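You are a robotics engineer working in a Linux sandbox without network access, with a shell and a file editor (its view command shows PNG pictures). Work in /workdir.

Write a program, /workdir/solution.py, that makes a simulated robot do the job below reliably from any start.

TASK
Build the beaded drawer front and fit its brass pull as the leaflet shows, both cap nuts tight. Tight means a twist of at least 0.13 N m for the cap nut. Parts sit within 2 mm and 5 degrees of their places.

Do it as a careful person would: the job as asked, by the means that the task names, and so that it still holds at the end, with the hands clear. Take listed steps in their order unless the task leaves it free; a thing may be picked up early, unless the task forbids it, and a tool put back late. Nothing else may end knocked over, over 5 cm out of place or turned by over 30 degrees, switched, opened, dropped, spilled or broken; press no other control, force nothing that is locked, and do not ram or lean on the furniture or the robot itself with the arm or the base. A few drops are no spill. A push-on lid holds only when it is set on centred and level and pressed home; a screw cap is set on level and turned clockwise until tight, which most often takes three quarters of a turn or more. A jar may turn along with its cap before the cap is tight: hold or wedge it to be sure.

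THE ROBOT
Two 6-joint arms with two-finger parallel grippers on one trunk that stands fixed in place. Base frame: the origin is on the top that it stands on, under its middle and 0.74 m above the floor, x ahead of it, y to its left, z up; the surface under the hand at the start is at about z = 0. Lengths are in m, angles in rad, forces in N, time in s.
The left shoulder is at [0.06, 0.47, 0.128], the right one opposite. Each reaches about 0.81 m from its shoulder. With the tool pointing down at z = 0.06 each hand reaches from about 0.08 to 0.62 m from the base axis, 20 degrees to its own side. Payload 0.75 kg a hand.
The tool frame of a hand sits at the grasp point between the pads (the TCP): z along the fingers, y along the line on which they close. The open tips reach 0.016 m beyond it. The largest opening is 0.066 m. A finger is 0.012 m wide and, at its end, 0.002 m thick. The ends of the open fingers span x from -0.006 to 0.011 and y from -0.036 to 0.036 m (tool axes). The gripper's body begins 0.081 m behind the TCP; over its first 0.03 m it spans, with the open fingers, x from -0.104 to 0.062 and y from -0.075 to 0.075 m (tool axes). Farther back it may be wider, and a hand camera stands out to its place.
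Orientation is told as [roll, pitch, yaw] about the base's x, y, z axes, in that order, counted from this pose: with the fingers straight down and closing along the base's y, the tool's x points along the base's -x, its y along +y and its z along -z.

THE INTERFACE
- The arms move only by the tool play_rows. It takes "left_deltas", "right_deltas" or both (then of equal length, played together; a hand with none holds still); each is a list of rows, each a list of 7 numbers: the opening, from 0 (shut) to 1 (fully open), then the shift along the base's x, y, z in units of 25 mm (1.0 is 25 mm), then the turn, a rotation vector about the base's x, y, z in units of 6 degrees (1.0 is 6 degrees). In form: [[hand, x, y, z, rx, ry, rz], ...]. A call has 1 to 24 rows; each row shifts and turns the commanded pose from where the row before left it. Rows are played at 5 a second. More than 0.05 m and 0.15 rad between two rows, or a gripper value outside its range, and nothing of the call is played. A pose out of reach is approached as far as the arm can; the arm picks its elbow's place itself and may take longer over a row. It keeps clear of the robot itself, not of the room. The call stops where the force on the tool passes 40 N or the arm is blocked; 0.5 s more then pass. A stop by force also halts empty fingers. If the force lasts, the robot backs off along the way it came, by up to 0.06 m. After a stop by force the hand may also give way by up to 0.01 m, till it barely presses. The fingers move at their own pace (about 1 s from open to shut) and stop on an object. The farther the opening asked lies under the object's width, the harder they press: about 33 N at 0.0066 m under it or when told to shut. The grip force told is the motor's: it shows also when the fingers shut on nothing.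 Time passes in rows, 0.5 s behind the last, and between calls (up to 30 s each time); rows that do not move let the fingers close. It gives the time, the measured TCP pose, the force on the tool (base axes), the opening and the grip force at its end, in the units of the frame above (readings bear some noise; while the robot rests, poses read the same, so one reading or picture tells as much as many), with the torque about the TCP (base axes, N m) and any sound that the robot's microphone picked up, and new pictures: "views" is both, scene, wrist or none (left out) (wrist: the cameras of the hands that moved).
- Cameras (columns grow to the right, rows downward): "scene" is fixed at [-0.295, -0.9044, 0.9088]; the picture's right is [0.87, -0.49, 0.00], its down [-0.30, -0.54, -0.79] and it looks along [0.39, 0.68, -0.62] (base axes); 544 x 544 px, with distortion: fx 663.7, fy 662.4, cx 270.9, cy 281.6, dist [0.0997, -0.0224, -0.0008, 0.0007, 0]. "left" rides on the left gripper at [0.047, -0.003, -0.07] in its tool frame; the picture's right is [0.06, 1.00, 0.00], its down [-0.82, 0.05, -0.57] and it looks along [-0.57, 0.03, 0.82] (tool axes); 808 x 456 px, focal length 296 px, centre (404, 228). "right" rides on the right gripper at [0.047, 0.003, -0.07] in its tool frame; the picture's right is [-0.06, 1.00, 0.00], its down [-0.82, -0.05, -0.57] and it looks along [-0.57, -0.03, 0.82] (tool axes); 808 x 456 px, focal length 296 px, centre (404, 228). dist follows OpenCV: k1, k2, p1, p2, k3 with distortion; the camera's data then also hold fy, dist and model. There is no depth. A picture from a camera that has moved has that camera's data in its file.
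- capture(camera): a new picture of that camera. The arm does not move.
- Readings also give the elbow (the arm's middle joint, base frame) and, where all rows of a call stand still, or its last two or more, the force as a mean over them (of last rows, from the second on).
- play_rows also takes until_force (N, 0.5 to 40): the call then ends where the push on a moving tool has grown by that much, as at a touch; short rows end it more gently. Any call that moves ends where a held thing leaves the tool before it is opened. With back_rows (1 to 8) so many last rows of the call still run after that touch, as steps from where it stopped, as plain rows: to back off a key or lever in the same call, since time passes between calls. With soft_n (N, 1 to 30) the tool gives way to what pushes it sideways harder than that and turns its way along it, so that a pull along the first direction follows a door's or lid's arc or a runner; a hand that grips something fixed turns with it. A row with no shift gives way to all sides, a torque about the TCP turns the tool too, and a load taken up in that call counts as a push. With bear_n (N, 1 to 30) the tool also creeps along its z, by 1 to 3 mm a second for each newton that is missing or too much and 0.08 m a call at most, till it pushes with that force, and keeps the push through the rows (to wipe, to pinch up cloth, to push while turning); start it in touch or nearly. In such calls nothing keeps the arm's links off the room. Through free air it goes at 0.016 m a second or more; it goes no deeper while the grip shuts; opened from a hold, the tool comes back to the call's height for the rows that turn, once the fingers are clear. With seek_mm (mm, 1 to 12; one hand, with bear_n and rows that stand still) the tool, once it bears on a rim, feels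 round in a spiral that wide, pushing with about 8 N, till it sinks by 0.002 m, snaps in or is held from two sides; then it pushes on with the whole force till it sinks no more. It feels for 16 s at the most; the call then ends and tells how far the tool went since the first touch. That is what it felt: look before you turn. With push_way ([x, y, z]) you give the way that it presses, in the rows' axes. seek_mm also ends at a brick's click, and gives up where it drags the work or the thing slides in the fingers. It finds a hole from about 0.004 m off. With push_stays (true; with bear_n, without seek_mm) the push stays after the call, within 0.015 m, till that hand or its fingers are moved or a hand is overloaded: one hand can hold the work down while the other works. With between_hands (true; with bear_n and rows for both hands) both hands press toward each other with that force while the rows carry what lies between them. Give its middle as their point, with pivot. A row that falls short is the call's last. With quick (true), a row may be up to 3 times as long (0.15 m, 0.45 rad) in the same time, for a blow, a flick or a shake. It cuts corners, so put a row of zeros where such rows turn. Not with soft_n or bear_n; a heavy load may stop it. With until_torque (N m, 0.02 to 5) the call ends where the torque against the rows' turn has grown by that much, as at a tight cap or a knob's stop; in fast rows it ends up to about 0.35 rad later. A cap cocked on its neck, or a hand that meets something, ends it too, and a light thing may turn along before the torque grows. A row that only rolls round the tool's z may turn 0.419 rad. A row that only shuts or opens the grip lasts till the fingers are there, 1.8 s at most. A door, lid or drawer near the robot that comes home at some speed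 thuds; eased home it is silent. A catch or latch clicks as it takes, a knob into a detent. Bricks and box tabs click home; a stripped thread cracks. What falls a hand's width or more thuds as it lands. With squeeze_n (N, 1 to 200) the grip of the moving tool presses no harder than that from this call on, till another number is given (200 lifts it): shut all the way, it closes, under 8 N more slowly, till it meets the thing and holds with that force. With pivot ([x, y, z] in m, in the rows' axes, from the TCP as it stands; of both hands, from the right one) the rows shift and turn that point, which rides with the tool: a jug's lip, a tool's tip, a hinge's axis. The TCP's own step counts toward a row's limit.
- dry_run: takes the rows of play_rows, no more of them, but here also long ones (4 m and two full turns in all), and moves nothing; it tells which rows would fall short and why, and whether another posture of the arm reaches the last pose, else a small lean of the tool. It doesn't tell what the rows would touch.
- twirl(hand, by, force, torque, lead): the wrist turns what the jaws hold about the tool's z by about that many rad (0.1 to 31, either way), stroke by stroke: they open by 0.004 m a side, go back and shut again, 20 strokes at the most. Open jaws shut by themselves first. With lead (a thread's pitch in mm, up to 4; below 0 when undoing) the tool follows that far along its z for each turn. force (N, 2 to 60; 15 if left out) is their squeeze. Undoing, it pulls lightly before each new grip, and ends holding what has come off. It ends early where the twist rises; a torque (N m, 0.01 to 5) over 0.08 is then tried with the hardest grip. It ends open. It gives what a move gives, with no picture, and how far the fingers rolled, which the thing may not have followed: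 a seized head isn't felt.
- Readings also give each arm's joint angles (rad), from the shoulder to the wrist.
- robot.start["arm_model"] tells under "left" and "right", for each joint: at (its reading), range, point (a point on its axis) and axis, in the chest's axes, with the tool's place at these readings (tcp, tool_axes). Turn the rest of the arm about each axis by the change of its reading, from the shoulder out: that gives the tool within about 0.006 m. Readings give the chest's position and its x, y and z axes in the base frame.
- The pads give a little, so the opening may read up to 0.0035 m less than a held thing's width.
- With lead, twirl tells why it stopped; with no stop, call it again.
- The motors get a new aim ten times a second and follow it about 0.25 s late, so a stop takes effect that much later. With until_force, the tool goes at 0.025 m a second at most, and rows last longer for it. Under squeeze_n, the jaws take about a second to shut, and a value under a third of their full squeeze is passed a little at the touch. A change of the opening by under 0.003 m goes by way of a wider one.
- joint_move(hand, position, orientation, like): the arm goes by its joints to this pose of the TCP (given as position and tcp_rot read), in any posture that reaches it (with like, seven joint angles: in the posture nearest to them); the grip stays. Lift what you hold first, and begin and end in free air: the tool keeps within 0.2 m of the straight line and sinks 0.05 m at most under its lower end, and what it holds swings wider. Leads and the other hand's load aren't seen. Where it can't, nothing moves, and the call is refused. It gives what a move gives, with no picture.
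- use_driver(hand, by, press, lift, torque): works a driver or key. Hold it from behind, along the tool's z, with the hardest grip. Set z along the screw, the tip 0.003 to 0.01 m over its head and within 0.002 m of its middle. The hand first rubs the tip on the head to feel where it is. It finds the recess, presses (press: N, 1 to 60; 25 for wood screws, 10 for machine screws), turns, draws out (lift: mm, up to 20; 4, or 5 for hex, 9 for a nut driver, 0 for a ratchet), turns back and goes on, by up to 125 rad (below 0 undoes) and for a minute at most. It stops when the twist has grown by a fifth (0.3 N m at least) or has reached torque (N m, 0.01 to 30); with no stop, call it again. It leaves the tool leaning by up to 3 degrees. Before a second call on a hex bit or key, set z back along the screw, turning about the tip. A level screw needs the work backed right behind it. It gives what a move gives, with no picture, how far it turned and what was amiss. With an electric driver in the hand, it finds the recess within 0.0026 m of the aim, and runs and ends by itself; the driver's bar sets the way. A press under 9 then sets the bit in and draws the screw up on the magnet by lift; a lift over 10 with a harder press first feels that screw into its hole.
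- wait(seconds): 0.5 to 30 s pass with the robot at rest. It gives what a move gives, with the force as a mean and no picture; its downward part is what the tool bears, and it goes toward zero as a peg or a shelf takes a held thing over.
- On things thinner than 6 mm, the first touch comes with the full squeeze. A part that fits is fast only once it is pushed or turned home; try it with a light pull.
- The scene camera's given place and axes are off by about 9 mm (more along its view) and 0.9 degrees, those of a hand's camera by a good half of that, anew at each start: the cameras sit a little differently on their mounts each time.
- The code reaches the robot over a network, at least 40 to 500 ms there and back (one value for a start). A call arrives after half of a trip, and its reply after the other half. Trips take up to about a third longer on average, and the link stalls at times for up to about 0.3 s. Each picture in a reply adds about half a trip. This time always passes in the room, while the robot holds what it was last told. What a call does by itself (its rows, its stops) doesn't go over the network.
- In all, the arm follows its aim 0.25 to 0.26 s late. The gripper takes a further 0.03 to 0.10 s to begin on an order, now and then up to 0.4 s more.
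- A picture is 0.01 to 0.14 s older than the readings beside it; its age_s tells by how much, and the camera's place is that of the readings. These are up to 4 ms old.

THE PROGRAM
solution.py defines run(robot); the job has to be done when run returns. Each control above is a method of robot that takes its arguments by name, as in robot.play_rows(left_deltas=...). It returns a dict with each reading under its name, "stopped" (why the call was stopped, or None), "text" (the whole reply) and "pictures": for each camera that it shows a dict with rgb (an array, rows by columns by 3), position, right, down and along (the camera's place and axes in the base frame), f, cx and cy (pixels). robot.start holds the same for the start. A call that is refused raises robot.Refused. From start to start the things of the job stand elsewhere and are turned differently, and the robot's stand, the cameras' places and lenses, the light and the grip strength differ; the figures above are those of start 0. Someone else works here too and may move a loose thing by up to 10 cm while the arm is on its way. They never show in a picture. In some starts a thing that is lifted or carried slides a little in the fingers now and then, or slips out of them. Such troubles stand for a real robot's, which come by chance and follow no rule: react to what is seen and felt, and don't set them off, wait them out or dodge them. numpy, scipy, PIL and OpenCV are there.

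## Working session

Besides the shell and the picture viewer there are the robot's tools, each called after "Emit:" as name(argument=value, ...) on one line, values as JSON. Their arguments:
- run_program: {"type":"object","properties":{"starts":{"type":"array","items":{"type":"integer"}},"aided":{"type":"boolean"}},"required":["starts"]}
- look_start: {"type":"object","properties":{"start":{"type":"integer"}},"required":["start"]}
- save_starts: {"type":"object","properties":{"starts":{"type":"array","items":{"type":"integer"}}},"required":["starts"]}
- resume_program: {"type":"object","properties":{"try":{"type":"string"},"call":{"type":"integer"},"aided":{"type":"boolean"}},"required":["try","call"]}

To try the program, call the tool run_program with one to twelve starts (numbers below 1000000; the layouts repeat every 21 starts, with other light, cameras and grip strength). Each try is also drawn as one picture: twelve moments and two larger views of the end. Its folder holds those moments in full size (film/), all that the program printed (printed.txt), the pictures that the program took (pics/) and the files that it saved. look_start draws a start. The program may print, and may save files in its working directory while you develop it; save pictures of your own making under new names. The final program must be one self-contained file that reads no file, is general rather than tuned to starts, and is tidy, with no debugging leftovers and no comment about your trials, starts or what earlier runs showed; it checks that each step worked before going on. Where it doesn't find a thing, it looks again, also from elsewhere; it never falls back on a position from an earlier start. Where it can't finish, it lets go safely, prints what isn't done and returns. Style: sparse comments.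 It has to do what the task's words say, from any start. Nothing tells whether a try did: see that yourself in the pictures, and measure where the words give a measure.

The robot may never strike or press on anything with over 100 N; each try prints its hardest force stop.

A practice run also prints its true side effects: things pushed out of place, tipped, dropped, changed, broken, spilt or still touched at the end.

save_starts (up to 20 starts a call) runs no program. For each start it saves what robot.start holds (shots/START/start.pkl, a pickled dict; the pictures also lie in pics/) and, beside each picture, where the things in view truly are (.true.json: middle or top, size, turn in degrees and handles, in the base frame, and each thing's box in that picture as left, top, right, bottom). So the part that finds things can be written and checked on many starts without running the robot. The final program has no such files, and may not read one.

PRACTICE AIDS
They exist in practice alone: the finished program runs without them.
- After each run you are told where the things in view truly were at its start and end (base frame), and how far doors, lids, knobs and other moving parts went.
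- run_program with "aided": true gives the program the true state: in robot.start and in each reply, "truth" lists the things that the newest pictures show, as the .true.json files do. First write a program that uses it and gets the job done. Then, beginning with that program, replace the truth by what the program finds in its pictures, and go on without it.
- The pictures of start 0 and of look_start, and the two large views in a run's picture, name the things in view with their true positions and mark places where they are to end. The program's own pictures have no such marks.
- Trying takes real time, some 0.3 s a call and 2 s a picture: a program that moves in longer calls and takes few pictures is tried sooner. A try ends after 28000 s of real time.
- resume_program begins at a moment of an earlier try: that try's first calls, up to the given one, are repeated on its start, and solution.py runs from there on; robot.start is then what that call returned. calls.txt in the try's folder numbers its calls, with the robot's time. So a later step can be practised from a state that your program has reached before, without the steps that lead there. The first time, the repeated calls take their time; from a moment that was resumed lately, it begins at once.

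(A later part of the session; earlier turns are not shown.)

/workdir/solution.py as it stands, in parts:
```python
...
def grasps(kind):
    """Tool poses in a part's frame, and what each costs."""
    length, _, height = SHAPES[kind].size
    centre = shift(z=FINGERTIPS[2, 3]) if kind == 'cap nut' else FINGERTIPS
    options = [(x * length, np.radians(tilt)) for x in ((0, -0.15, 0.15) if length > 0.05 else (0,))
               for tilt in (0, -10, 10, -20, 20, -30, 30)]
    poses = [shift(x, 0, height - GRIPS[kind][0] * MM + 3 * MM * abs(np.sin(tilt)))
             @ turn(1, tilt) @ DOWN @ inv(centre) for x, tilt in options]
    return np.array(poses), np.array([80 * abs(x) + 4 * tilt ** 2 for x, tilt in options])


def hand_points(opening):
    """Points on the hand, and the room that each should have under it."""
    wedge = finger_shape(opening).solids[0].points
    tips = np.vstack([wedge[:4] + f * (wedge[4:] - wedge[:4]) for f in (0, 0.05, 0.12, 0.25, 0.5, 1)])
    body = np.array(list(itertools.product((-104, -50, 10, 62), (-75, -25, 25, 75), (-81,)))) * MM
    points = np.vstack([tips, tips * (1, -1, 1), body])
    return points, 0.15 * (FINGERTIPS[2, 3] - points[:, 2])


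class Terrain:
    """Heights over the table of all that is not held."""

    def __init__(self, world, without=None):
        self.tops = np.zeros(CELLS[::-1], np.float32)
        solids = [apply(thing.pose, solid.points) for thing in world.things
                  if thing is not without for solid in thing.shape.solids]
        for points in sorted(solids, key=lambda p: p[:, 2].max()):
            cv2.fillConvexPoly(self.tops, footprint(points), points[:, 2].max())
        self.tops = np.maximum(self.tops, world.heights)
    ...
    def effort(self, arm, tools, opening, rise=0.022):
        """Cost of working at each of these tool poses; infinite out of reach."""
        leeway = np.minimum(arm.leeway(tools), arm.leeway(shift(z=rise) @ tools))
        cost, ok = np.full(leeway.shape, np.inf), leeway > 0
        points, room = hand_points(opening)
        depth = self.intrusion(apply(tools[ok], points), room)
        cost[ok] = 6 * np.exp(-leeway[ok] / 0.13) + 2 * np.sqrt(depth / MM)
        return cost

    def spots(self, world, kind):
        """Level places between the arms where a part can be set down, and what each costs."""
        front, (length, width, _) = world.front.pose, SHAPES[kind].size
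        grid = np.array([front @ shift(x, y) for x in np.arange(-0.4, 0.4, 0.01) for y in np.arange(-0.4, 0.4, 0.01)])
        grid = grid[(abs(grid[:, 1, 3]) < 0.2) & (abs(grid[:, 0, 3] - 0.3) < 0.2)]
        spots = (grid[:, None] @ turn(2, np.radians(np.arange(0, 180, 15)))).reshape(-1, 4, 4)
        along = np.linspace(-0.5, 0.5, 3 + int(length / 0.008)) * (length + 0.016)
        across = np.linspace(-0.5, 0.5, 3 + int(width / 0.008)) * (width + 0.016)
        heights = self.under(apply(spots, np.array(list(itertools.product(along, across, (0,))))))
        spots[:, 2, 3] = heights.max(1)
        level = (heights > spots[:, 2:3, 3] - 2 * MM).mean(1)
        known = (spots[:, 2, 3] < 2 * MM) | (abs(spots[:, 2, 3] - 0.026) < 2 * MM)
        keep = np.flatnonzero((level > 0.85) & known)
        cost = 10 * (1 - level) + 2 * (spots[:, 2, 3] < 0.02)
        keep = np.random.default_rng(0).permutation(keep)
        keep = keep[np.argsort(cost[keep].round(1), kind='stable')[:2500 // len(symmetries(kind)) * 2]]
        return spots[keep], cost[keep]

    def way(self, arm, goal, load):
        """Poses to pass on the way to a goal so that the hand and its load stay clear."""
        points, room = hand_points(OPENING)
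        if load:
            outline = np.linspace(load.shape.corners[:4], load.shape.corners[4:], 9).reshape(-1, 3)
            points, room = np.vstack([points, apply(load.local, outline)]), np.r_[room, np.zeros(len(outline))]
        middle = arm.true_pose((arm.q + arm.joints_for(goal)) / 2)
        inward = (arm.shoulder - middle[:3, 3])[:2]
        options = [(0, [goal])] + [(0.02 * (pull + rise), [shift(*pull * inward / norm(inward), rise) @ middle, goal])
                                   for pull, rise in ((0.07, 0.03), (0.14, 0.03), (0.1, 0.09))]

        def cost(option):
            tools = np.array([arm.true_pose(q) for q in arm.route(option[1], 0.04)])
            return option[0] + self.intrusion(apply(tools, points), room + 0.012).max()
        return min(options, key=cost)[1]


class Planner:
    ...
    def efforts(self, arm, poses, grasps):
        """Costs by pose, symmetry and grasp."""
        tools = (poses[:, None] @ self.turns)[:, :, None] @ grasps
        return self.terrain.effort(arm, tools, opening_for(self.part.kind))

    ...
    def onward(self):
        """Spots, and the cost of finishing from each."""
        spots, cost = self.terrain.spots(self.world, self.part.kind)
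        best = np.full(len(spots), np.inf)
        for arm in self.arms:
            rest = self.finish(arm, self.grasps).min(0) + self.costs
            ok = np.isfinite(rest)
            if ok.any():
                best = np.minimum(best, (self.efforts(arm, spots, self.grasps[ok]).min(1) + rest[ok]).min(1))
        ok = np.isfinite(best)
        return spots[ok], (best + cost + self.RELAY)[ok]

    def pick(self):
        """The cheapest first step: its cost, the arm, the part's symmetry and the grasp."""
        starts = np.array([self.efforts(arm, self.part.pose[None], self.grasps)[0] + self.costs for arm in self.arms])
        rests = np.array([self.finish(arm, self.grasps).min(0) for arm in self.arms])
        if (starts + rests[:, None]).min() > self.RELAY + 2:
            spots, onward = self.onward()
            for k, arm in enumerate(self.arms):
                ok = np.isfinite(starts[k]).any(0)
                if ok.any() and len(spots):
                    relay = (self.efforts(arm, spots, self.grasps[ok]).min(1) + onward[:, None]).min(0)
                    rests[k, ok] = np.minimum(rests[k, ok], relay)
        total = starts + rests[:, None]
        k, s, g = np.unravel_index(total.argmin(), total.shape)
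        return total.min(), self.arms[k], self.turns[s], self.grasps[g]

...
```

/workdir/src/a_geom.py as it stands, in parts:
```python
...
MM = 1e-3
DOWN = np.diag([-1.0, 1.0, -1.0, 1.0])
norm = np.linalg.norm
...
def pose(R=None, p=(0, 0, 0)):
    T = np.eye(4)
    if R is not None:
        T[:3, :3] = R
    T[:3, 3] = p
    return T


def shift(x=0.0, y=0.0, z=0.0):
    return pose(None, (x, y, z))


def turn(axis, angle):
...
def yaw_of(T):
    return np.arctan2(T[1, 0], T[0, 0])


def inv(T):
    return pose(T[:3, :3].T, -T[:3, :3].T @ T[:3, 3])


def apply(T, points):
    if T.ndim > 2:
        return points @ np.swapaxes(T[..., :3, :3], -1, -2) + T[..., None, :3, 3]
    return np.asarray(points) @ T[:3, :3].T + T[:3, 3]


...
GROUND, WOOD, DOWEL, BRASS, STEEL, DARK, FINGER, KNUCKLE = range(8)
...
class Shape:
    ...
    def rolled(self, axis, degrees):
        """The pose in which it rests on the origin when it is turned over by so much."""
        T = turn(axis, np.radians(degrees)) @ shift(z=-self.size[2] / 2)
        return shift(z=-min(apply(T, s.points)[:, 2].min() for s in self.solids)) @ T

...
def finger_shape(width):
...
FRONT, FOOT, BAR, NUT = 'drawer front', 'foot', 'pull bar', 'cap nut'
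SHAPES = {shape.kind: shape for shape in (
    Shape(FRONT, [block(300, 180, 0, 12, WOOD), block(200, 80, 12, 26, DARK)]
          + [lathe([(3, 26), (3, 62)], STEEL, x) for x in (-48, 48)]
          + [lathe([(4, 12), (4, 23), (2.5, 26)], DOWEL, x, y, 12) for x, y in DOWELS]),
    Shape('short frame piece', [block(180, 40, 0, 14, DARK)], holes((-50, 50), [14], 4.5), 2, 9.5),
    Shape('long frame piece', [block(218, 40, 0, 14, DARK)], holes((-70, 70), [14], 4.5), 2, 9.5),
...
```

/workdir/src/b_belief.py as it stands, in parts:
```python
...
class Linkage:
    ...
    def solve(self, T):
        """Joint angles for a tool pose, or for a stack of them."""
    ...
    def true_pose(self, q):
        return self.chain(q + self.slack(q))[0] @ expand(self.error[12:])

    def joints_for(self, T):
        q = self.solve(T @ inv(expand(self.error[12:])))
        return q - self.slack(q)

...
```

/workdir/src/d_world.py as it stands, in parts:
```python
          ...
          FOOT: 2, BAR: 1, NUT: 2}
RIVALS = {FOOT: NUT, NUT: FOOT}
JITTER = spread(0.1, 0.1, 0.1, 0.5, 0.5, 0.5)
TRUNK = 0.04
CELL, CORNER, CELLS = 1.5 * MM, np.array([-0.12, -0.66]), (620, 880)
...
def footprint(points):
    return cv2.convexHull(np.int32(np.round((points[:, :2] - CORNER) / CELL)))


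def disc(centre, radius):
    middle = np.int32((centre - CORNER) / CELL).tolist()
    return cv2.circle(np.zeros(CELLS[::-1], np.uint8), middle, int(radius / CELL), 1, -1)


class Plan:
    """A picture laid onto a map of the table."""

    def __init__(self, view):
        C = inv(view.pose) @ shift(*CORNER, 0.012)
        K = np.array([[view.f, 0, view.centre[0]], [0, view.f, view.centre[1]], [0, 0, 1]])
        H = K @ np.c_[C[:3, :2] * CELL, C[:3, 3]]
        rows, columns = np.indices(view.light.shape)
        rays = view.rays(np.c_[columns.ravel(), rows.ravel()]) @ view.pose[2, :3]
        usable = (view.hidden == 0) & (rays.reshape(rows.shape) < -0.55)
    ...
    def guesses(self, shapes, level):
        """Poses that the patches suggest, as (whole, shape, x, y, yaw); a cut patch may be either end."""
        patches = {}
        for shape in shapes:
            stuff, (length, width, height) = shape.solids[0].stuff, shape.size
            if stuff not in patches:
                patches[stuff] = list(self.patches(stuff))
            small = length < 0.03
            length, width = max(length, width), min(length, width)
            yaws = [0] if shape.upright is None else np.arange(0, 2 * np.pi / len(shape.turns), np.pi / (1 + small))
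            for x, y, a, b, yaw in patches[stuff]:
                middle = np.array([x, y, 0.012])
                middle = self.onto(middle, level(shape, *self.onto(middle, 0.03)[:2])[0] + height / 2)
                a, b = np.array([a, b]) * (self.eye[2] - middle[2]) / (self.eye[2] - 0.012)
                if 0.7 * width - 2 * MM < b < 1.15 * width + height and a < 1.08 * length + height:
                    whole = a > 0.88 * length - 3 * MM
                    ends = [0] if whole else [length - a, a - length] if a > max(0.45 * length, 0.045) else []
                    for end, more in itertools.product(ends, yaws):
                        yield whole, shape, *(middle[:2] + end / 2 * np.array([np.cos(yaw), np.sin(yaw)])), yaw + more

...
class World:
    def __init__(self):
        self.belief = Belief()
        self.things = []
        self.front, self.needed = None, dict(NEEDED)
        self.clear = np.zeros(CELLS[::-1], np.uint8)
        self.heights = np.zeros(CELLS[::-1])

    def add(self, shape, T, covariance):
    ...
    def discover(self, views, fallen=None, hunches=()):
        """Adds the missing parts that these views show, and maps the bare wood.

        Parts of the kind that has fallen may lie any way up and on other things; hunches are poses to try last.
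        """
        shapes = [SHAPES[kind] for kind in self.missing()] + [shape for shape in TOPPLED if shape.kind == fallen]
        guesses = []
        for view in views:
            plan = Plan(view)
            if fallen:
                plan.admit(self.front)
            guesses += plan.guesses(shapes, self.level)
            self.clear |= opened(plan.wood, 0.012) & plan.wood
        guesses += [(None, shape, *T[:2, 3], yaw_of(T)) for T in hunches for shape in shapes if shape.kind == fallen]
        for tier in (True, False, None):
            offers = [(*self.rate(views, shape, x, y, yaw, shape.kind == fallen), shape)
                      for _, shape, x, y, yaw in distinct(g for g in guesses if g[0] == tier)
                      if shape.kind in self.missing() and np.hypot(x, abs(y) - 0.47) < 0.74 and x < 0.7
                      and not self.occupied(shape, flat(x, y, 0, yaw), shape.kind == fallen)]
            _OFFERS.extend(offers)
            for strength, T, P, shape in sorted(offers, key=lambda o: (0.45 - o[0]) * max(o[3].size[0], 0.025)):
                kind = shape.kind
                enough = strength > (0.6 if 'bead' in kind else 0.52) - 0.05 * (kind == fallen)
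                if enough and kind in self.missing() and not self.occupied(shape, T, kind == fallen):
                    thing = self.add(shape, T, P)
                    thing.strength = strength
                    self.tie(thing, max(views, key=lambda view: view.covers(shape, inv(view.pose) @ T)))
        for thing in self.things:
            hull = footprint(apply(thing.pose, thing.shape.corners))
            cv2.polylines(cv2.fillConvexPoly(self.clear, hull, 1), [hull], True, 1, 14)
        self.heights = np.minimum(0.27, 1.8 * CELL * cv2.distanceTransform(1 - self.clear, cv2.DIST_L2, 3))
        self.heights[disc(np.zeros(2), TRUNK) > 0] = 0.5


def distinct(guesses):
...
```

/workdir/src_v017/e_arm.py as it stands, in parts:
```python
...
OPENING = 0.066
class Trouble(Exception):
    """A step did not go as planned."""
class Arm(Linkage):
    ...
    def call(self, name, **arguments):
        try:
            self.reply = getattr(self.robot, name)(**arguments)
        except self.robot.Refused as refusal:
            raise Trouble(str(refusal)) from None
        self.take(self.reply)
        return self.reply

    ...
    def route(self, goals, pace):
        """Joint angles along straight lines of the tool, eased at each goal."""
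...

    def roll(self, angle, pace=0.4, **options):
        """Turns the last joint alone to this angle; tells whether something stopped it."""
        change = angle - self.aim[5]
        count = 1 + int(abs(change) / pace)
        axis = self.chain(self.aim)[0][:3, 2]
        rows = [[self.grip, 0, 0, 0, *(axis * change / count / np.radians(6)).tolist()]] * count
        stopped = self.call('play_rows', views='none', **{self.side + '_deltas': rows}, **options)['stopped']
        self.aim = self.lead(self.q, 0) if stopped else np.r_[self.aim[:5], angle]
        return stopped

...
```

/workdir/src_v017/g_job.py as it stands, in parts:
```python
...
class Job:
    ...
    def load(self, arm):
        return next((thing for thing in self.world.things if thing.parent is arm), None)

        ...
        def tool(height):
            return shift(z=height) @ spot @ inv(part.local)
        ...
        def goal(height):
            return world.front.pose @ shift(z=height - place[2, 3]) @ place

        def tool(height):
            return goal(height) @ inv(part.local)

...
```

```bash
cd /workdir; for f in dev/tail.py dev/r1.py dev/r2.py dev/r3.py dev/off.py dev/show.py dev/sm.py dev/nt.sh dev/calls.py tmp/t6.py tmp/t10.py tmp/lay.py; do echo "#### $f"; cat $f; done
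```

```text
#### dev/tail.py


import pickle as _pk, time as _tm, os as _os, copy as _copy, traceback as _tb
class Rec:
    def __init__(s,r,n=0):
        s._r=r; s.start=r.start; s.Refused=r.Refused; s._f=open('log.pk','wb'); s.n=n; s._put('start',{},r.start); s.n=n
    def _put(s,name,kw,out):
        o=dict(out); o['pictures']={h:{**{k:v for k,v in p.items() if k!='rgb'},'png':cv2.imencode('.png',p['rgb'],[cv2.IMWRITE_PNG_COMPRESSION,1])[1]} for h,p in out.get('pictures',{}).items()}
        _pk.dump(dict(name=name,kw=kw,out=o,n=s.n),s._f); s._f.flush(); s.t=out['t']
    def __getattr__(s,name):
        def f(**kw):
            out=getattr(s._r,name)(**kw); s.n+=1; s._put(name,kw,out); out['n']=s.n
            if out.get('stopped'): note(s.n,'   STOP',name,out['stopped'])
            return out
        return f
_lf=None
def note(*a):
    global _lf
    _lf=_lf or open('notes.txt','w')
    with np.printoptions(precision=1,suppress=True,linewidth=200): print(*a,file=_lf,flush=True)
_ALL=lambda:{**SHAPES,**{'T%d'%k:v for k,v in enumerate(TOPPLED)}}
_KL=('Job','World','Belief','Thing','Arm','Shape','Solid','Place')
class _P(_pk.Pickler):
    def persistent_id(s,o):
        if isinstance(o,Rec): return 'robot'
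        if isinstance(o,type) and o.__name__ in _KL: return o.__name__
        if isinstance(o,dict) and 'pictures' in o: return 'reply'
        if isinstance(o,View): return 'none'
        if isinstance(o,Shape): return next(('S:'+k for k,v in _ALL().items() if v is o),None)
def _load(f,robot):
    class U(_pk.Unpickler):
        def persistent_load(s,k): return robot if k=='robot' else robot.start if k=='reply' else None if k=='none' else _ALL()[k[2:]] if k[:2]=='S:' else globals()[k]
    return U(open(f,'rb')).load()
def checkpoint(job):
    r=job.arms[0].robot
    _os.makedirs('ck',exist_ok=True)
    with open('ck/%d_%.2f.pk'%(r.n,r.t),'wb') as f: _P(f).dump(job)
    note(r.n,'t %.0f cpu %.0f'%(r.t,_tm.process_time()),'-----')
_fl=None
_follow=World.follow
def _follow2(self,view,thing,*a,**k):
    global _fl
    T,H=self.belief.relative(thing,view.arm.camera); S=H@self.belief.P@H.T+JITTER; scene=self.scene(view,thing)
    fit=_follow(self,view,thing,*a,**k)
    _fl=_fl or open('fits.pk','wb')
    raw=lambda sh:([(s.points.astype(np.float32),s.stuff) for s in sh.solids],sh.kind)
    nm=lambda sh:next((k for k,v in _ALL().items() if v is sh),None) or raw(sh)
    if fit.seen: _pk.dump(dict(n=view.reply.get('n',0),side=view.arm.side,kind=thing.kind,held=thing.parent is view.arm,shape=nm(thing.shape),T=T,S=S,scene=[(nm(s),U) for s,U in scene],step=fit.step,seen=fit.seen,support=fit.support,strength=fit.strength,good=fit.good,width=view.arm.width,mount=view.arm.camera.local,pose=view.pose),_fl); _fl.flush()
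    return fit
World.follow=_follow2
def _job(robot):
    import glob
    if robot.start['t']>0:
        S=_os.getcwd().split('start')[-1].split('_')[0]
        c=[(abs(float(f.split('_')[-1][:-3])-robot.start['t']),-_os.path.getmtime(f),f) for f in glob.glob('/workdir/runs/*_start%s/ck/*.pk'%S)]
        f=min(c,key=lambda x:(round(x[0],1),x[1]))[2]
        rec=Rec(robot,int(f.split('/')[-1].split('_')[0])); note('resume',f,robot.start['t'])
        job=_load(f,rec)
        for t in job.world.things: t.shape=Shape(FRONT,t.shape.solids) if t.kind==FRONT else t.shape if hasattr(t.shape,'rings') else SHAPES[t.kind]
        job.doubts=[]; job.fallen=getattr(job,'fallen',set()); job.last_seen={k:v for k,v in job.last_seen.items() if v.shape==(4,4)}
        return job
    job=Job(Rec(robot)); job.begin()
    for t in job.world.things: note(t.kind,t.pose[:3,3]*1e3,'%.2f'%getattr(t,'strength',0))
    return job
def truth(job,arm,*names):
    arm.play([arm.aim],True)
    T=arm.reply.get('truth') or []
    T=T['things'] if isinstance(T,dict) else T
    df=next(t for t in T if t['name']=='drawer front'); B=inv(flat(*df['centre'][:2],0,np.radians(df['yaw'])))
    note('  TRUE',*[(t['name'][:7],(apply(B,t['centre'])*1e3).round(1).tolist(),round(float(wrap(t['yaw']-df['yaw'],180)),1),t.get('tilt'),t.get('foot_top_z')) for t in T if t['name'] in names and norm(apply(B,t['centre'])[:2])<.14])
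#### dev/r1.py
def run(robot):
    try:
        job=_job(robot); job.work(); job.finish()
    except Exception as e:
        note(_tb.format_exc()); print('FAIL',repr(e)[:100])
#### dev/r2.py
def run(robot):
    job=_job(robot); W=job.world
    kind,places,rim=job.steps[0]
    part,j,(c,arm,sym,g)=job.choose(kind,places); part.relabel(sym); job.pick(arm,part,g)
    goal,final=Planner(W,job.arms,part,W.front.pose@places[j]).put(arm); place=inv(W.front.pose)@goal
    tool=lambda h,x=0,t=0: W.front.pose@shift(z=h-.012)@place@shift(x=x)@turn(1,t)@inv(part.local)
    def st(): note(offset(inv(W.front.pose@place)@part.pose)*1e3,arm.reply['right_ft_force']); truth(job,arm,'long bead')
    job.travel(arm,job.raised(arm,tool(.05))); job.look_down(arm,part,.5); st()
    arm.glide(tool(.034,-.004,.04),pace=.008,picture=True); job.look_down(arm,part,.3); arm.settle(tool(.034,-.004,.04),2); st()
    for h,x,t in[(.018,-.004,.04),(.015,-.002,.03),(.014,.002,.02),(.014,.005,.02),(.008,.003,0),(0,.002,0),(-.01,.002,0)]:
        arm.glide(tool(h,x,t),pace=.002,free=False); st()
    job.release(arm,part,W.front,.0025); st()
#### dev/r3.py
def _screw(self,arm,part):
    def st(tag):
        r=arm.reply; note(arm.robot.n,tag,'q6 %.3f aim %.3f'%(arm.q[5],arm.aim[5]),'tq',r[arm.side+'_ft_torque'][2],'F',r[arm.side+'_ft_force'][2],'w %.1f'%(arm.width*1e3),(inv(self.world.front.pose)@arm.pose)[:3,3]*1e3,r.get('sound'))
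    def tr():
        arm.play([arm.aim],True); T=arm.reply['truth']; T=T['things'] if isinstance(T,dict) else T
        note('   TRUE',[(t['name'][:3],t['centre'],t['yaw'],t['tilt'],t['foot_top_z']) for t in T if t['name'] in('cap nut','drawer front') and abs(t['centre'][1])<.15])
    st('on'); tr()
    for k in range(14):
        s=arm.roll(2.7,.4,until_torque=.08); st('turn')
        if s: break
        tr()
        arm.grip=.03/OPENING; arm.play([arm.aim]); st('open')
        arm.roll(-2.7); 
        p=arm.pose[:3,3]
        arm.grip=0; arm.play([arm.aim]); st('shut')
    tr()
    for k in range(8):
        arm.roll(arm.aim[5]+.03,.01); st('slow')
    tr()
    raise SystemExit
Job.screw=_screw
def run(robot):
    job=_job(robot)
    try: job.work()
    except SystemExit: pass
    except Exception as e:
        note(_tb.format_exc()); print('FAIL',repr(e)[:100])
#### dev/off.py
import sys,pickle,glob,time,json
for f in sorted(glob.glob('/workdir/src/[a-y]_*.py')): exec(compile(open(f).read(),f,'exec'))
sys.path.insert(0,'/workdir/tmp')
from mont import mont
from lay import lay
np.set_printoptions(linewidth=200,suppress=True,precision=1)
def loadlog(run):
    L=pickle.load(open(run+'/log.pkl','rb'))
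    for e in L:
        for p in e['out'].get('pictures',{}).values():
            if 'png' in p: p['rgb']=cv2.imdecode(p['png'],1)
    return L
def overlay(view,rgb,items,scene=None,scale=1,col=(0,255,0),img=None):
    if img is None: img=cv2.resize(rgb[...,::-1],None,fx=scale,fy=scale,interpolation=cv2.INTER_CUBIC)
    for k,(sh,T) in enumerate(items):
        e=view.edge_points(sh,T,[x for j,x in enumerate(items) if j!=k]+(scene or []))
        for (u,v),st in zip((view.project(apply(T,e[0]))+.5)*scale-.5,e[4]):
            if 0<=u<img.shape[1]-2 and 0<=v<img.shape[0]-2:
                u,v=int(round(u)),int(round(v)); img[v:v+2,u:u+2]=col if st else (255,0,255)
    return img
def loadpk(run,pics=True):
    f=open(run+'/log.pk','rb');L=[]
    while True:
        try: e=pickle.load(f)
        except Exception: return L
        if pics:
            for p in e['out'].get('pictures',{}).values(): p['rgb']=cv2.imdecode(p.pop('png'),1)
        L.append(e)
def plot(X,out='tmp/a.png',w=1400,h=170):
    ims=[]
    for Y in X:
        Y=np.array(Y);im=np.full((h,w,3),255,np.uint8);lo,hi=Y.min(),Y.max();sc=(h-20)/(hi-lo+1e-9)
        for g in np.arange(np.ceil(lo/5)*5,hi,5): cv2.line(im,(0,int(h-10-(g-lo)*sc)),(w,int(h-10-(g-lo)*sc)),(225,225,225))
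        for y,c in zip(Y.T,[(255,0,0),(0,0,255),(0,160,0),(0,0,0)]):
            cv2.polylines(im,[np.int32(np.c_[np.arange(len(y))*(w-1)/len(y),h-10-(y-lo)*sc])],False,c,1,cv2.LINE_AA)
        cv2.putText(im,'%.0f..%.0f'%(lo,hi),(5,15),0,.5,(0,0,0));im[-1]=0;ims.append(im)
    cv2.imwrite(out,np.vstack(ims))
def loadfits(run):
    f=open(run+'/fits.pk','rb');F=[]
    while True:
        try: F.append(pickle.load(f))
        except Exception: return F
_ALL=lambda:{**SHAPES,**{'T%d'%k:v for k,v in enumerate(TOPPLED)}}
def mkshape(x):
    return _ALL()[x] if isinstance(x,str) else Shape(FRONT,[Solid(p,s) for p,s in x[0]])
def getrun(k):
    return sorted(glob.glob('/workdir/runs/*%s'%k if '_' in k else '/workdir/runs/*_start%s'%k))[-1]
def viewof(L,f):
    e=next(e for e in L if e['n']==f['n'] and f['side'] in e['out']['pictures']); p=dict(e['out']['pictures'][f['side']])
    if 'rgb' not in p: p['rgb']=cv2.imdecode(p['png'],1)
    v=View(p); v.hide_fingers(finger_shape(f['width']),inv(f['mount'])); v.rgb=p['rgb']; v.pose=f['pose']; return v
def overlay(view,rgb,items,scene=None,scale=1,col=(0,255,0),img=None):
    if img is None: img=cv2.resize(rgb[...,::-1],None,fx=scale,fy=scale,interpolation=cv2.INTER_CUBIC)
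    for k,(sh,T) in enumerate(items):
        e=view.edge_points(sh,T,[x for j,x in enumerate(items) if j!=k]+(scene or []))
        if not len(e[0]): continue
        px=view.project(apply(T,e[0])); s,h=view.profiles(px,e[1],e[2],2)
        for (u,v),st,ok,hid in zip((px+.5)*scale-.5,e[4],s[:,1:-1].max(1)>.35,h.any(1)):
            if not hid and 0<=u<img.shape[1]-2 and 0<=v<img.shape[0]-2:
                u,v=int(round(u)),int(round(v)); img[v:v+2,u:u+2]=((0,255,0) if st else (255,255,0)) if ok else ((0,0,255) if st else (255,0,255))
    return img
class _R:
    n=0; t=0; Refused=Exception
def loadjob(run,n):
    """job at checkpoint n, and the log"""
    L=loadpk(run,False); r=_R(); r.start=next(e for e in L if e['n']==n)['out']
    class U(pickle.Unpickler):
        def persistent_load(s,k): return r if k=='robot' else r.start if k=='reply' else None if k=='none' else _ALL()[k[2:]] if k[:2]=='S:' else globals()[k]
    job=U(open(glob.glob(run+'/ck/%d_*'%n)[0],'rb')).load()
    for t in job.world.things: t.shape=Shape(FRONT,t.shape.solids) if t.kind==FRONT else t.shape if hasattr(t.shape,'rings') else SHAPES[t.kind]
    return job,L
def replay(job,L,a,b):
    """views of the calls a..b"""
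    for e in L:
        if a<=e['n']<=b:
            for arm in job.arms:
                p=e['out']['pictures'].get(arm.side)
                if p:
                    if 'rgb' not in p: p['rgb']=cv2.imdecode(p['png'],1)
                    arm.reply=e['out']; arm.take(e['out']); v=job.world.open_view(arm); v.rgb=p['rgb']; v.n=e['n']; yield v
#### dev/show.py
exec(open('/workdir/dev/off.py').read())
run=getrun(sys.argv[1]); L=loadpk(run,False); F=loadfits(run)
opt=dict(a.split('=') for a in sys.argv[2:] if '=' in a); want=[]
for a in sys.argv[2:]:
    if '=' not in a: want+=list(range(int(a.split('-')[0]),int(a.split('-')[-1])+1))
ims=[]; sc=float(opt.get('s',.6)); x0,x1,y0,y1=map(int,opt.get('c','0,808,0,456').split(','))
for n in sorted({f['n'] for f in F}&set(want)):
    fs=[f for f in F if f['n']==n]; v=viewof(L,fs[0]); z=max(1,sc); img=cv2.resize(v.rgb[...,::-1],None,fx=z,fy=z,interpolation=cv2.INTER_CUBIC); txt=str(n)
    for f in fs:
        if 'raw' not in opt: overlay(v,v.rgb,[(mkshape(f['shape']),f['T']@expand(f['step']))],[(mkshape(s),U) for s,U in f['scene']],z,(0,255,0) if f['good'] else (0,0,255),img)
        txt+=' %s %.0f/%.2f'%(''.join(w[0] for w in f['kind'].split()),f['seen'],f['support'])
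    img=img[int(y0*z):int(y1*z),int(x0*z):int(x1*z)].copy()
    cv2.putText(img,txt,(5,img.shape[0]-8),0,.8,(255,255,0),2); ims.append(img)
mont(ims,min(len(ims),int(opt.get('n',3))),'/workdir/tmp/a.png',min(1,sc))
#### dev/sm.py
import sys,glob,re
AB={'short frame piece':'SF','long frame piece':'LF','long bead':'LB','short bead':'SB','foot':'ft','pull bar':'bar','cap nut':'nut'}
for r in sorted(glob.glob('/workdir/runs/%s_start*'%sys.argv[1]),key=lambda r:int(r.split('start')[1])):
    o=[];h=0;t=''
    for l in open(r+'/notes.txt'):
        l=l.strip(); m=re.match(r'(\d+) pick (.*) (left|right)',l)
        if m: o.append(' %s:%s%s'%(m[1],AB[m[2]],m[3][0].upper())); h=0
        elif 'put False' in l: o.append('>')
        elif l.startswith('hover'): h+=1; o.append('+' if h>1 else '')
        elif l.startswith('askew'): o.append('a')
        elif l.startswith('twist'): o.append('(t%s)'%re.match(r'twist (\d+)',l)[1])
        elif 'TROUBLE' in l:
            x=l.split('TROUBLE ')[1]
            for k,v in AB.items(): x=x.replace(k,v)
            x=re.sub(r'stopped in row \d+ \(\w+ hand\): |; the commanded.*|the | and its place are not both','',x)
            o.append('[%s %s]'%(l.split()[0],x[:32]))
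        elif 'Error' in l: o.append(l)
        elif '-----' in l: t=l[:-6]
    print('S'+r.split('start')[1],''.join(o),'|',t)
#### dev/nt.sh
#!/bin/bash
# notes of the newest run of a start, from call $2 on, $3 lines
r=$(ls -d /workdir/runs/*_start$1 | tail -1)
awk -v a=${2:-0} '/^[0-9]+ /{if($1>=a)p=1} p' $r/notes.txt | grep -v '^  File\|^    ' | sed 's/  */ /g; s/\[ /[/g; s/frame piece/fr/' | cut -c1-${4:-150} | head -${3:-60}
#### dev/calls.py
exec(open('/workdir/dev/off.py').read())
L=loadpk(getrun(sys.argv[1]),False); h=sys.argv[2]; a,b=map(int,sys.argv[3].split('-')); st=int(sys.argv[4]) if len(sys.argv)>4 else 1
for e in L:
    o=e['out']
    if a<=e['n']<=b and (e['n']-a)%st==0: print(e['n'],*np.round(np.array(o[h+'_position'])*1e3).astype(int),'|',*np.round(np.array(o[h+'_tcp_rot'])*57.3).astype(int),'| w%.1f f%.0f tz%.2f'%(o[h+'_grip_width']*1e3,o[h+'_grasp_force'],o[h+'_ft_torque'][2]),o.get('sound') or '',(o.get('stopped') or '')[:50],'P'*bool(o['pictures']))
#### tmp/t6.py
import sys,os
exec(open('/workdir/dev/off.py').read())
NM={'pull foot':'foot'}
class R: pass
def setup(run):
    """calibrated survey views of a run (cached poses)"""
    L=loadpk(run,False); cache=run+'/cal.pk'; E=[e for e in L[1:] if e['out'].get('pictures')][:20]
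    for e in [L[0]]+E:
        for p in e['out']['pictures'].values(): p['rgb']=cv2.imdecode(p['png'],1)
    if not os.path.exists(cache):
        W=World(); r=R(); r.start=L[0]['out']; arms={h:Arm(W.belief,h,r) for h in('left','right')}; V=[]
        for h,a in arms.items():
            a.reply=r.start; W.open_view(a); own=[]
            for e in E:
                if h in e['out']['pictures']: a.take(e['out']);a.reply=e['out']; own.append(W.open_view(a))
            assert W.calibrate(own); V+=own
        pickle.dump((W.front.pose,[(v.pose,v.hidden,v.buried) for v in V]),open(cache,'wb'))
    F,C=pickle.load(open(cache,'rb')); W=World(); W.front=W.add(SHAPES[FRONT],F,spread(1,1,1,1,1,1)); V=[]
    for e,c in zip(E,C):
        p=list(e['out']['pictures'].values())[0]; v=View(p); v.pose,v.hidden,v.buried=c; v.rgb=p['rgb']; V.append(v)
    tr=[(NM.get(x['name'],x['name']),np.array(x['centre']),np.radians(x['yaw'])) for x in lay(int(run.split('start')[1])%21) if NM.get(x['name'],x['name']) in NEEDED]
    return W,V,tr
AB={'short frame piece':'SF','long frame piece':'LF','long bead':'LB','short bead':'SB','foot':'ft','pull bar':'bar','cap nut':'nut'}
def match(tr,kind,T):
    c=apply(T,(0,0,SHAPES[kind].size[2]/2)); d=[norm(t[1]-c) if t[0]==kind else 9 for t in tr]; m=int(np.argmin(d)); return (m if d[m]<.022 else None),d[m]
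World.tie=lambda *a:None
def test(run):
    W,V,tr=setup(run); _OFFERS.clear(); t=time.time(); W.discover(V); t=time.time()-t
    best={}; false=[]
    for s,T,_,k in _OFFERS:
        k=k.kind
        m,d=match(tr,k,T)
        if m is not None: best[m]=max(best.get(m,0),s)
        elif all(norm(x[1][:2]-T[:2,3])>.03 for x in tr): false.append((s,AB[k],int(T[0,3]*1e3),int(T[1,3]*1e3)))
    got=[match(tr,th.kind,th.pose) for th in W.things[1:]]
    wrong=['%s(%.0f,%.0f)%.2f'%(AB[th.kind],*th.pose[:2,3]*1e3,th.strength) for th,g in zip(W.things[1:],got) if g[0] is None]
    miss=['%s(%.0f,%.0f)%.2f'%(AB[x[0]],*x[1][:2]*1e3,best.get(j,0)) for j,x in enumerate(tr) if j not in [g[0] for g in got]]
    low=sorted((s,AB[tr[m][0]]) for m,s in best.items())[:3]
    print(run.split('start')[1],'%.0fs n%d'%(t,len(_OFFERS)),'err%.0f'%(1e3*max(g[1] for g in got if g[0] is not None)),'low',*['%s%.2f'%(k,s) for s,k in low],'| false',*['%s%.2f(%d,%d)'%(k,s,x,y) for s,k,x,y in sorted(false)[::-1][:2]],'| WRONG'*bool(wrong),*wrong,'| MISS'*bool(miss),*miss,flush=True)
    return W,V,tr
if sys.argv[0].endswith('t6.py'):
    runs=[r for a in sys.argv[1:] for r in sorted(glob.glob('runs/'+a))]
    import multiprocessing as mp
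    def job(r): test(r)
    with mp.Pool(2) as p: p.map(job,runs,1)
#### tmp/t10.py
exec(open('/workdir/dev/off.py').read())
job,L=loadjob(getrun('017_start3'),130); W=job.world
for t in W.loose('long bead'): W.remove(t)
V=list(replay(job,L,131,136)); t=time.time(); W.discover(V,'long bead'); print(time.time()-t)
for s,T,P,sh in sorted(_OFFERS,key=lambda o:-o[0])[:10]: print('%.2f'%s,sh.kind,sh.upright is not None,T[:3,3]*1e3,Rotation.from_matrix(T[:3,:3]).as_euler('xyz',True),np.sqrt(np.diag(P))*1e3,[round(float(v.roundness(sh,inv(v.pose)@T))) for v in V] if sh.upright is not None else '')
#### tmp/lay.py
import json,pickle,sys
ab={'drawer front':'DF','short frame piece':'SF','long frame piece':'LF','long bead':'LB','short bead':'SB','pull foot':'ft','pull bar':'bar','cap nut':'nut','drawer front leaflet':'leaf','bead board':'BB'}
def lay(s):
    T={}
    import glob
    for f in glob.glob(f'shots/{s}/pics/000_*.true.json')+glob.glob(f'shots/{s+21}/pics/000_*.true.json'):
        for t in json.load(open(f))['things']:
            if 'centre' in t and 'yaw' in t: T[(t['name'],tuple(round(v,2) for v in t['centre']))]=t
    return [T[k] for k in sorted(T)]
if __name__=='__main__':
  for s in map(int,sys.argv[1:]):
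    print(s,' '.join(f"{ab.get(t['name'],t['name'])}({t['centre'][0]*1e3:.0f},{t['centre'][1]*1e3:.0f},{t['centre'][2]*1e3:.0f};{t['yaw']:.0f})" for t in lay(s)))
```

View /workdir/start0/pics/000_scene.png

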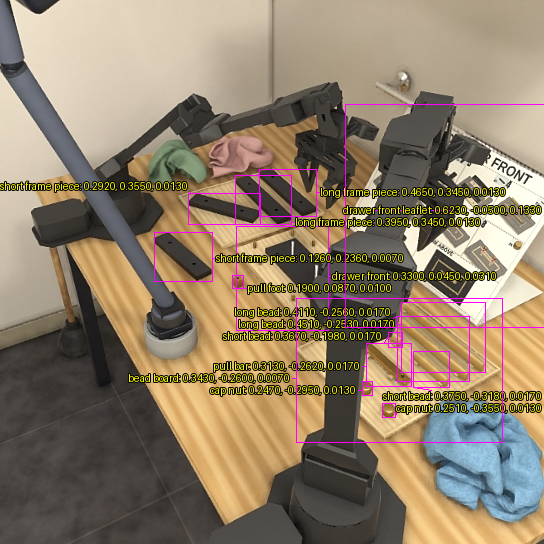

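```bash
cd /workdir; cat > src/f_plan.py <<'EOF'


# ---------------------------------------------------------------- choosing grasps and ways

FINGERTIPS = shift(2.6 * MM, 0, 16 * MM)
CARRY = 0.09


def opening_for(shape):
    return shape.size[1] + 0.015


def drawn_back(tool, distance):
    """The tool pose moved as nearly upward as it can be without going sideways between the fingers."""
    up = np.cross(tool[:3, 1], np.cross((0, 0, 1), tool[:3, 1]))
    return shift(*distance * up / norm(up)) @ tool


def grasp_at(shape, x, degrees=0):
    centre = shift(z=FINGERTIPS[2, 3]) if shape is SHAPES[NUT] else FINGERTIPS
    tilt = np.radians(degrees)
    return shift(x, 0, shape.size[2] - shape.depth + 3 * MM * abs(np.sin(tilt))) @ turn(1, tilt) @ DOWN @ inv(centre)


def grasps(shape):
    """Tool poses in a part's frame, and what each costs."""
    length = shape.size[0]
    places, tilts = (0, -0.15 * length, 0.15 * length) if length > 0.05 else (0,), range(-30, 31, 10)
    if shape.upright is not None and 'bead' in shape.kind:
        places, tilts = np.array([-1, 1]) * min(0.18 * length, 0.025), range(-20, 21, 10)
    elif shape.upright is not None and shape.axis == 1:
        tilts = range(-45, 46, 5)
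    options = list(itertools.product(places, tilts, (0, np.pi) if len(shape.turns) == 1 else (0,)))
    return (np.array([turn(2, yaw) @ grasp_at(shape, x, tilt) for x, tilt, yaw in options]),
            np.array([80 * abs(x) + 4 * np.radians(tilt) ** 2 for x, tilt, _ in options]))


def hand_points(opening):
    """Points on the hand, and the room that each should have under it."""
    wedge = finger_shape(opening).solids[0].points
    tips = np.vstack([wedge[:4] + f * (wedge[4:] - wedge[:4]) for f in (0, 0.05, 0.12, 0.25, 0.5, 1)])
    body = np.array(list(itertools.product((-104, -50, 10, 62), (-75, -25, 25, 75), (-81,)))) * MM
    points = np.vstack([tips, tips * (1, -1, 1), body])
    return points, 0.15 * (FINGERTIPS[2, 3] - points[:, 2])


def look_up(heights, points):
    i, j = np.moveaxis(np.rint((points[..., :2] - CORNER) / CELL).astype(int), -1, 0)
    return heights[np.clip(j, 0, CELLS[1] - 1), np.clip(i, 0, CELLS[0] - 1)]


class Terrain:
    """Heights over the table of all that is not held."""

    def __init__(self, world, without=None):
        self.front, self.tops = world.front, np.zeros(CELLS[::-1], np.float32)
        solids = [apply(thing.pose, solid.points) for thing in world.things
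                  if thing is not without for solid in thing.shape.solids]
        for points in sorted(solids, key=lambda p: p[:, 2].max()):
            cv2.fillConvexPoly(self.tops, footprint(points), points[:, 2].max())
        self.tops = np.maximum(self.tops, world.heights)
        self.broad = cv2.dilate(self.tops, np.ones((7, 7)))
        for point in world.bad_spots:
            self.broad[disc(point[:2], 0.015) > 0] = 0.1

    def intrusion(self, points, room):
        return np.maximum(0, (look_up(self.tops, points) + room - points[..., 2]).max(-1))

    def effort(self, arm, tools, opening, rise=0.022):
        """Cost of working at each of these tool poses; infinite out of reach."""
        leeway = np.minimum(arm.leeway(tools), arm.leeway(shift(z=rise) @ tools))
        cost, ok = np.full(leeway.shape, np.inf), leeway > 0
        points, room = hand_points(opening)
        depth = self.intrusion(apply(tools[ok], points), room)
        cost[ok] = 6 * np.exp(-leeway[ok] / 0.13) + 2 * np.sqrt(depth / MM) + depth / (5 * MM)
        return cost

    def spots(self, shape, count, margin=0.005):
        """Level places between the arms where a part can be set down, and what each costs."""
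        steps = np.arange(-0.4, 0.4, 0.01)
        grid = self.front.pose @ np.array([shift(x, y) for x in steps for y in steps])
        grid = grid[(abs(grid[:, 1, 3]) < 0.2) & (abs(grid[:, 0, 3] - 0.3) < 0.2)]
        spots = (grid[:, None] @ turn(2, np.radians(np.arange(0, 180, 15)))).reshape(-1, 4, 4)
        along, across = (np.linspace(-side / 2, side / 2, 2 + int(side / 0.007)) for side in shape.size[:2] + 2 * margin)
        points = apply(spots, np.array(list(itertools.product(along, across, (0,)))))
        top = spots[:, 2, 3] = look_up(self.broad, points).max(1)
        level = (look_up(self.tops, points) > top[:, None] - 2 * MM).mean(1)
        known = (top < 2 * MM) | (abs(top - 0.026) < 2 * MM) & (shape.solids[0].stuff == BRASS)
        cost = 10 * (1 - level) + 2 * (top < 0.02)
        keep = np.random.default_rng(0).permutation(np.flatnonzero((level > 0.85) & known))
        keep = keep[np.argsort(cost[keep].round(1), kind='stable')[:count]]
        return spots[keep], cost[keep]

    def way(self, arm, goal, load):
        """Poses to pass on the way to a goal so that the hand and its load stay clear."""
        points, room = hand_points(OPENING)
        if load:
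            outline = np.linspace(load.shape.corners[:4], load.shape.corners[4:], 9).reshape(-1, 3)
            points, room = np.vstack([points, apply(load.local, outline)]), np.r_[room, np.zeros(len(outline))]
        middle = arm.true_pose((arm.q + arm.joints_for(goal)) / 2)
        inward = (arm.shoulder - middle[:3, 3])[:2]
        options = [(0, [goal])] + [(0.02 * (pull + rise), [shift(*pull * inward / norm(inward), rise) @ middle, goal])
                                   for pull, rise in ((0.07, 0.03), (0.14, 0.03), (0.1, 0.09))]

        def cost(option):
            tools = np.array([arm.true_pose(q) for q in arm.route(option[1], 0.04)])
            return option[0] + self.intrusion(apply(tools, points), room + 0.012).max()
        return min(options, key=cost)[1]


class Planner:
    """Finds the cheapest way to bring a part to its goal, directly or by way of a spot on which it rests.

    The goal of an upright part is its place; that of a toppled one is a pose from which it falls the right way.
    """

    RELAY = 4

    def __init__(self, world, arms, part, target):
        self.arms, self.part, self.shape = arms, part, part.shape
        self.terrain = Terrain(world, part)
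        self.grasps, self.costs = grasps(self.shape)
        self.turns = self.shape.turns if len(self.shape.turns) > 1 else np.eye(4)[None]
        self.goals, self.extra = target @ self.turns, 0
        if self.shape.upright is not None and 'bead' not in part.kind:
            self.goals, self.extra = self.brinks()

    def brinks(self):
        shape = self.shape
        spots, cost = self.terrain.spots(shape, 1200 // len(self.turns), 0.012)
        balance = np.degrees(np.arctan2(shape.size[1 - shape.axis], shape.size[2]))
        options = [(spots @ turn(2, yaw) @ shape.rolled(shape.axis, -balance - more) @ symmetry, cost + 40 / more)
                   for yaw in (0, np.pi) for more in (14, 24) for symmetry in self.turns]
        return np.concatenate([poses for poses, _ in options]), np.concatenate([cost for _, cost in options])[:, None]

    def efforts(self, arm, poses, grasps):
        """Costs by pose, symmetry and grasp."""
        tools = (poses[:, None] @ self.turns)[:, :, None] @ grasps
        return self.terrain.effort(arm, tools, opening_for(self.shape))

    def finish(self, arm, grasps):
        """Costs by goal and grasp."""
        if self.shape.upright is not None:
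            if 'bead' in self.part.kind:
                return np.zeros((1, len(grasps)))
            return self.terrain.effort(arm, self.goals[:, None] @ grasps, opening_for(self.shape)) + self.extra
        tools = (shift(z=0.008) @ self.goals)[:, None] @ grasps
        cost = self.terrain.effort(arm, tools, self.shape.size[1], 0.04 if self.part.kind == FOOT else 0.014)
        if self.part.kind == NUT:
            # a nut is turned about the tool's axis, and its first stroke has to be a long one
            cost[:, grasps[:, 2, 2] > -0.995] = np.inf
            cost += 2 * np.maximum(0, arm.solve(tools)[..., 5] + 1.5)
        return cost

    def onward(self):
        """Spots, and the cost of finishing from each."""
        spots, cost = self.terrain.spots(self.shape, 5000 // max(2, len(self.turns)))
        if len(self.turns) == 1:
            spots, cost = np.concatenate([spots, spots @ turn(2, np.pi)]), np.tile(cost, 2)
        best = np.full(len(spots), np.inf)
        for arm in self.arms:
            rest = self.finish(arm, self.grasps).min(0, initial=np.inf) + self.costs
            ok = np.isfinite(rest)
            if ok.any():
                best = np.minimum(best, (self.efforts(arm, spots, self.grasps[ok]).min(1) + rest[ok]).min(1))
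        ok = np.isfinite(best)
        return spots[ok], (best + cost + self.RELAY)[ok]

    def pick(self):
        """The cheapest first step: its cost, the arm, the part's symmetry and the grasp."""
        starts = np.array([self.efforts(arm, self.part.pose[None], self.grasps)[0] + self.costs for arm in self.arms])
        rests = np.array([self.finish(arm, self.grasps).min(0, initial=np.inf) for arm in self.arms])
        if (starts + rests[:, None]).min() > self.RELAY + 2:
            spots, onward = self.onward()
            for k, arm in enumerate(self.arms):
                ok = np.isfinite(starts[k]).any(0)
                if ok.any() and len(spots):
                    relay = (self.efforts(arm, spots, self.grasps[ok]).min(1) + onward[:, None]).min(0)
                    rests[k, ok] = np.minimum(rests[k, ok], relay)
        total = starts + rests[:, None]
        k, s, g = np.unravel_index(total.argmin(), total.shape)
        return total.min(), self.arms[k], self.turns[s], self.grasps[g]

    def put(self, arm, aside=False):
        """Where the held part goes next: the pose, and whether that is its goal."""
        grasp = inv(self.part.local)[None]
        direct = self.finish(arm, grasp)[:, 0]
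        cost = np.inf if aside else direct.min(initial=np.inf)
        if cost > self.RELAY + 2:
            spots, onward = self.onward()
            total = self.efforts(arm, spots, grasp)[..., 0] + onward[:, None]
            if len(spots) and total.min() < cost:
                k, s = np.unravel_index(total.argmin(), total.shape)
                return spots[k] @ self.turns[s], False
            if np.isinf(cost):
                raise Trouble('no place for the %s is within reach' % self.part.kind)
        return self.goals[direct.argmin()], True
EOF
python - <<'EOF'
import re
p='/workdir/src/f_plan.py'; s=open(p).read()
s=s.replace("        self.turns = self.shape.turns if len(self.shape.turns) > 1 else np.eye(4)[None]\n","        self.turns = self.shape.turns\n")
open(p,'w').write(s)
p='/workdir/src/d_world.py'; s=open(p).read()
s=s.replace("RIVALS = {FOOT: NUT, NUT: FOOT}\n","""LOOKALIKES = [('short frame piece', 'long frame piece'), ('long bead', 'short bead', BAR), (FOOT, NUT)]
""")
s=s.replace("""        self.heights = np.zeros(CELLS[::-1])
""","""        self.heights, self.bad_spots = np.zeros(CELLS[::-1]), []
""")
s=s.replace("""            small = length < 0.03
            length, width = max(length, width), min(length, width)
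            yaws = [0] if shape.upright is None else np.arange(0, 2 * np.pi / len(shape.turns), np.pi / (1 + small))
""","""            length, width = max(length, width), min(length, width)
""")
s=s.replace("for end, more in itertools.product(ends, yaws):","for end, more in itertools.product(ends, headings(shape)):")
s=s.replace('''class Plan:
''','''def headings(shape):
    """The ways in which a shape may lie in one and the same patch."""
    if shape.upright is None:
        return [0]
    return np.arange(0, 2 * np.pi / len(shape.turns) - 0.01, np.pi / 2 if shape.size[0] < 0.03 else np.pi)


class Plan:
''')
s=s.replace("""        guesses += [(None, shape, *T[:2, 3], yaw_of(T)) for T in hunches for shape in shapes if shape.kind == fallen]
""","""        guesses += [(None, shape, *T[:2, 3], yaw_of(T) + more)
                    for T in hunches for shape in shapes if shape.kind == fallen for more in headings(shape)]
""")
s=s.replace('''        """Adds the missing parts that these views show, and maps the bare wood.
''','''        """Adds and returns the missing parts that these views show, and maps the bare wood.
''')
s=s.replace("""        guesses = []
        for view in views:
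            plan = Plan(view)""","""        guesses, known = [], len(self.things)
        for view in views:
            plan = Plan(view)""")
s=s.replace("""        self.heights[disc(np.zeros(2), TRUNK) > 0] = 0.5
""","""        self.heights[disc(np.zeros(2), TRUNK) > 0] = 0.5
        return self.things[known:]
""")
open(p,'w').write(s)
p='/workdir/src/e_arm.py'; s=open(p).read()
s=s.replace("""    def roll(self, angle, pace=0.4, **options):""","""    def roll(self, angle, pace=0.4, picture=False, **options):""")
s=s.replace("""        stopped = self.call('play_rows', views='none', **{self.side + '_deltas': rows}, **options)['stopped']
""","""        options[self.side + '_deltas'] = rows + [[self.grip, 0, 0, 0, 0, 0, 0]] * picture
        stopped = self.call('play_rows', views='wrist' if picture else 'none', **options)['stopped']
""")
open(p,'w').write(s)
EOF
bash dev/nt.sh 2 380 30; python dev/sm.py 017
```

```text
408 STOP play_rows stopped in row 6 (left hand): the held thing left the tool; the commanded pose is now the measured one
413 TROUBLE the grip missed the cap nut
418 t 905 cpu 43 -----
418 pick cap nut left cost 0.0 [340.5 187.1 60.5] tilt 0 x -3
421 TROUBLE the cap nut is not where it was
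426 t 926 cpu 44 -----
 found cap nut [290.9 -243.1 6.9] 0.82
431 pick cap nut right cost 4.3 [290.9 -243.1 6.9] tilt -10 x -3
 grasp [0.7 0. 0.8 -0.1 0.4 0.3]
442 put False [273.5 27.2 26.4] w 19.6
 look 0.93 0.08 [0.4 0.2 -0.7 6.9 -2.5 1.2]
 look 0.95 0.06 [0.4 0.2 -0.7 8.4 -4.2 2.2]
453 t 989 cpu 45 -----
453 pick cap nut left cost 0.1 [274. 25.9 27.2] tilt 0 x -3
 grasp [0.8 0. 0.7 0.2 -0.4 -0.1]
463 put True [342.1 90.9 54.1] w 19.9
 look 0.97 0.14 [-0.7 0.1 1.5 -4.5 -38.1 0.6]
472 TROUBLE the drawer front is not found
476 t 1057 cpu 46 -----
476 put True [342.1 90.9 54.1] w 19.9
 look 0.87 0.08 [-0.7 0.1 1.7 -7.6 -43.9 0.9]
481 TROUBLE the drawer front is not found
485 t 1082 cpu 47 -----
485 put True [342.1 90.9 54.1] w 19.9
 look 0.91 0.09 [-0.9 0.1 2. -10.8 -44.6 1. ]
490 TROUBLE the drawer front is not found
494 t 1107 cpu 48 -----
494 put True [342.1 90.9 54.1] w 19.9
 look 0.81 0.09 [-0.9 0.2 2.4 -12. -40.6 1.3]
499 TROUBLE the drawer front is not found
S2  27:SFL[30 SF is not where it was] 39:SFL 62:SFL 84:LFL 102:LFL 118:LBR 139:LBR[163 LB does not sit right] 168:LBL 190:SBR 212:SBL 239:ftL 260:ftR+++ 319:barR 337:nutR> 354:nutL[413 grip missed nut] 418:nutL[421 nut is not where it was] 431:nutR> 453:nutL[472 drawer front is not found][481 drawer front is not found][490 drawer front is not found][499 drawer front is not found][508 drawer front is not found] | 503 t 1132 cpu 49
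S3  27:SFL 49:SFL 72:LFL 91:LFL 111:LBR[125 held thing left tool] 135:LBR[136 LB is not where it was] 146:LBR[147 LB is not where it was] 157:LBR[158 LB is not where it was] 168:LBR[169 LB is not where it was] 179:LBR[180 LB is not where it was] | 174 t 447 cpu 46
S6  27:SFL 52:SFL>[110 no SF is found][141 no SF is found][172 no SF is found][208 no SF is found][239 no SF is found][270 no SF is found] | 244 t 881 cpu 70
S7  27:SFL 49:SFL 71:LFL 93:LFL+ 124:LBRaa+ 159:LBR 184:SBR 207:SBR> 225:SBL 247:ftL[249 ft is not where it was] 258:ftL 314:ftL 340:barR 364:nutR> 379:nutL(t7) 447:nutR> 469:nutL(t7) | 469 t 1273 cpu 66
S9  27:SFL 49:SFL[52 SF is not where it was] 61:SFL 81:LFL 97:LFL 113:LBRaa+aa+ 151:LBR 176:SBR 196:SBL 219:ftL[231 held thing left tool] 241:ftL 266:ftL 287:barR 311:nutR> 328:nutL(t7) 390:nutR> 407:nutL+(t7) | 407 t 950 cpu 43
S11  27:SFL 47:SFL 67:LFL 92:LFL 112:LBR 135:LBR 157:SBR 175:SBR 197:ftR 218:ftR 241:barR 259:nutR[302 grip missed nut] 307:nutL[312 nut is not where it was] 321:nutR[338 drawer front is not found][349 drawer front is not found][361 drawer front is not found][373 drawer front is not found][384 drawer front is not found] | 377 t 912 cpu 41
```

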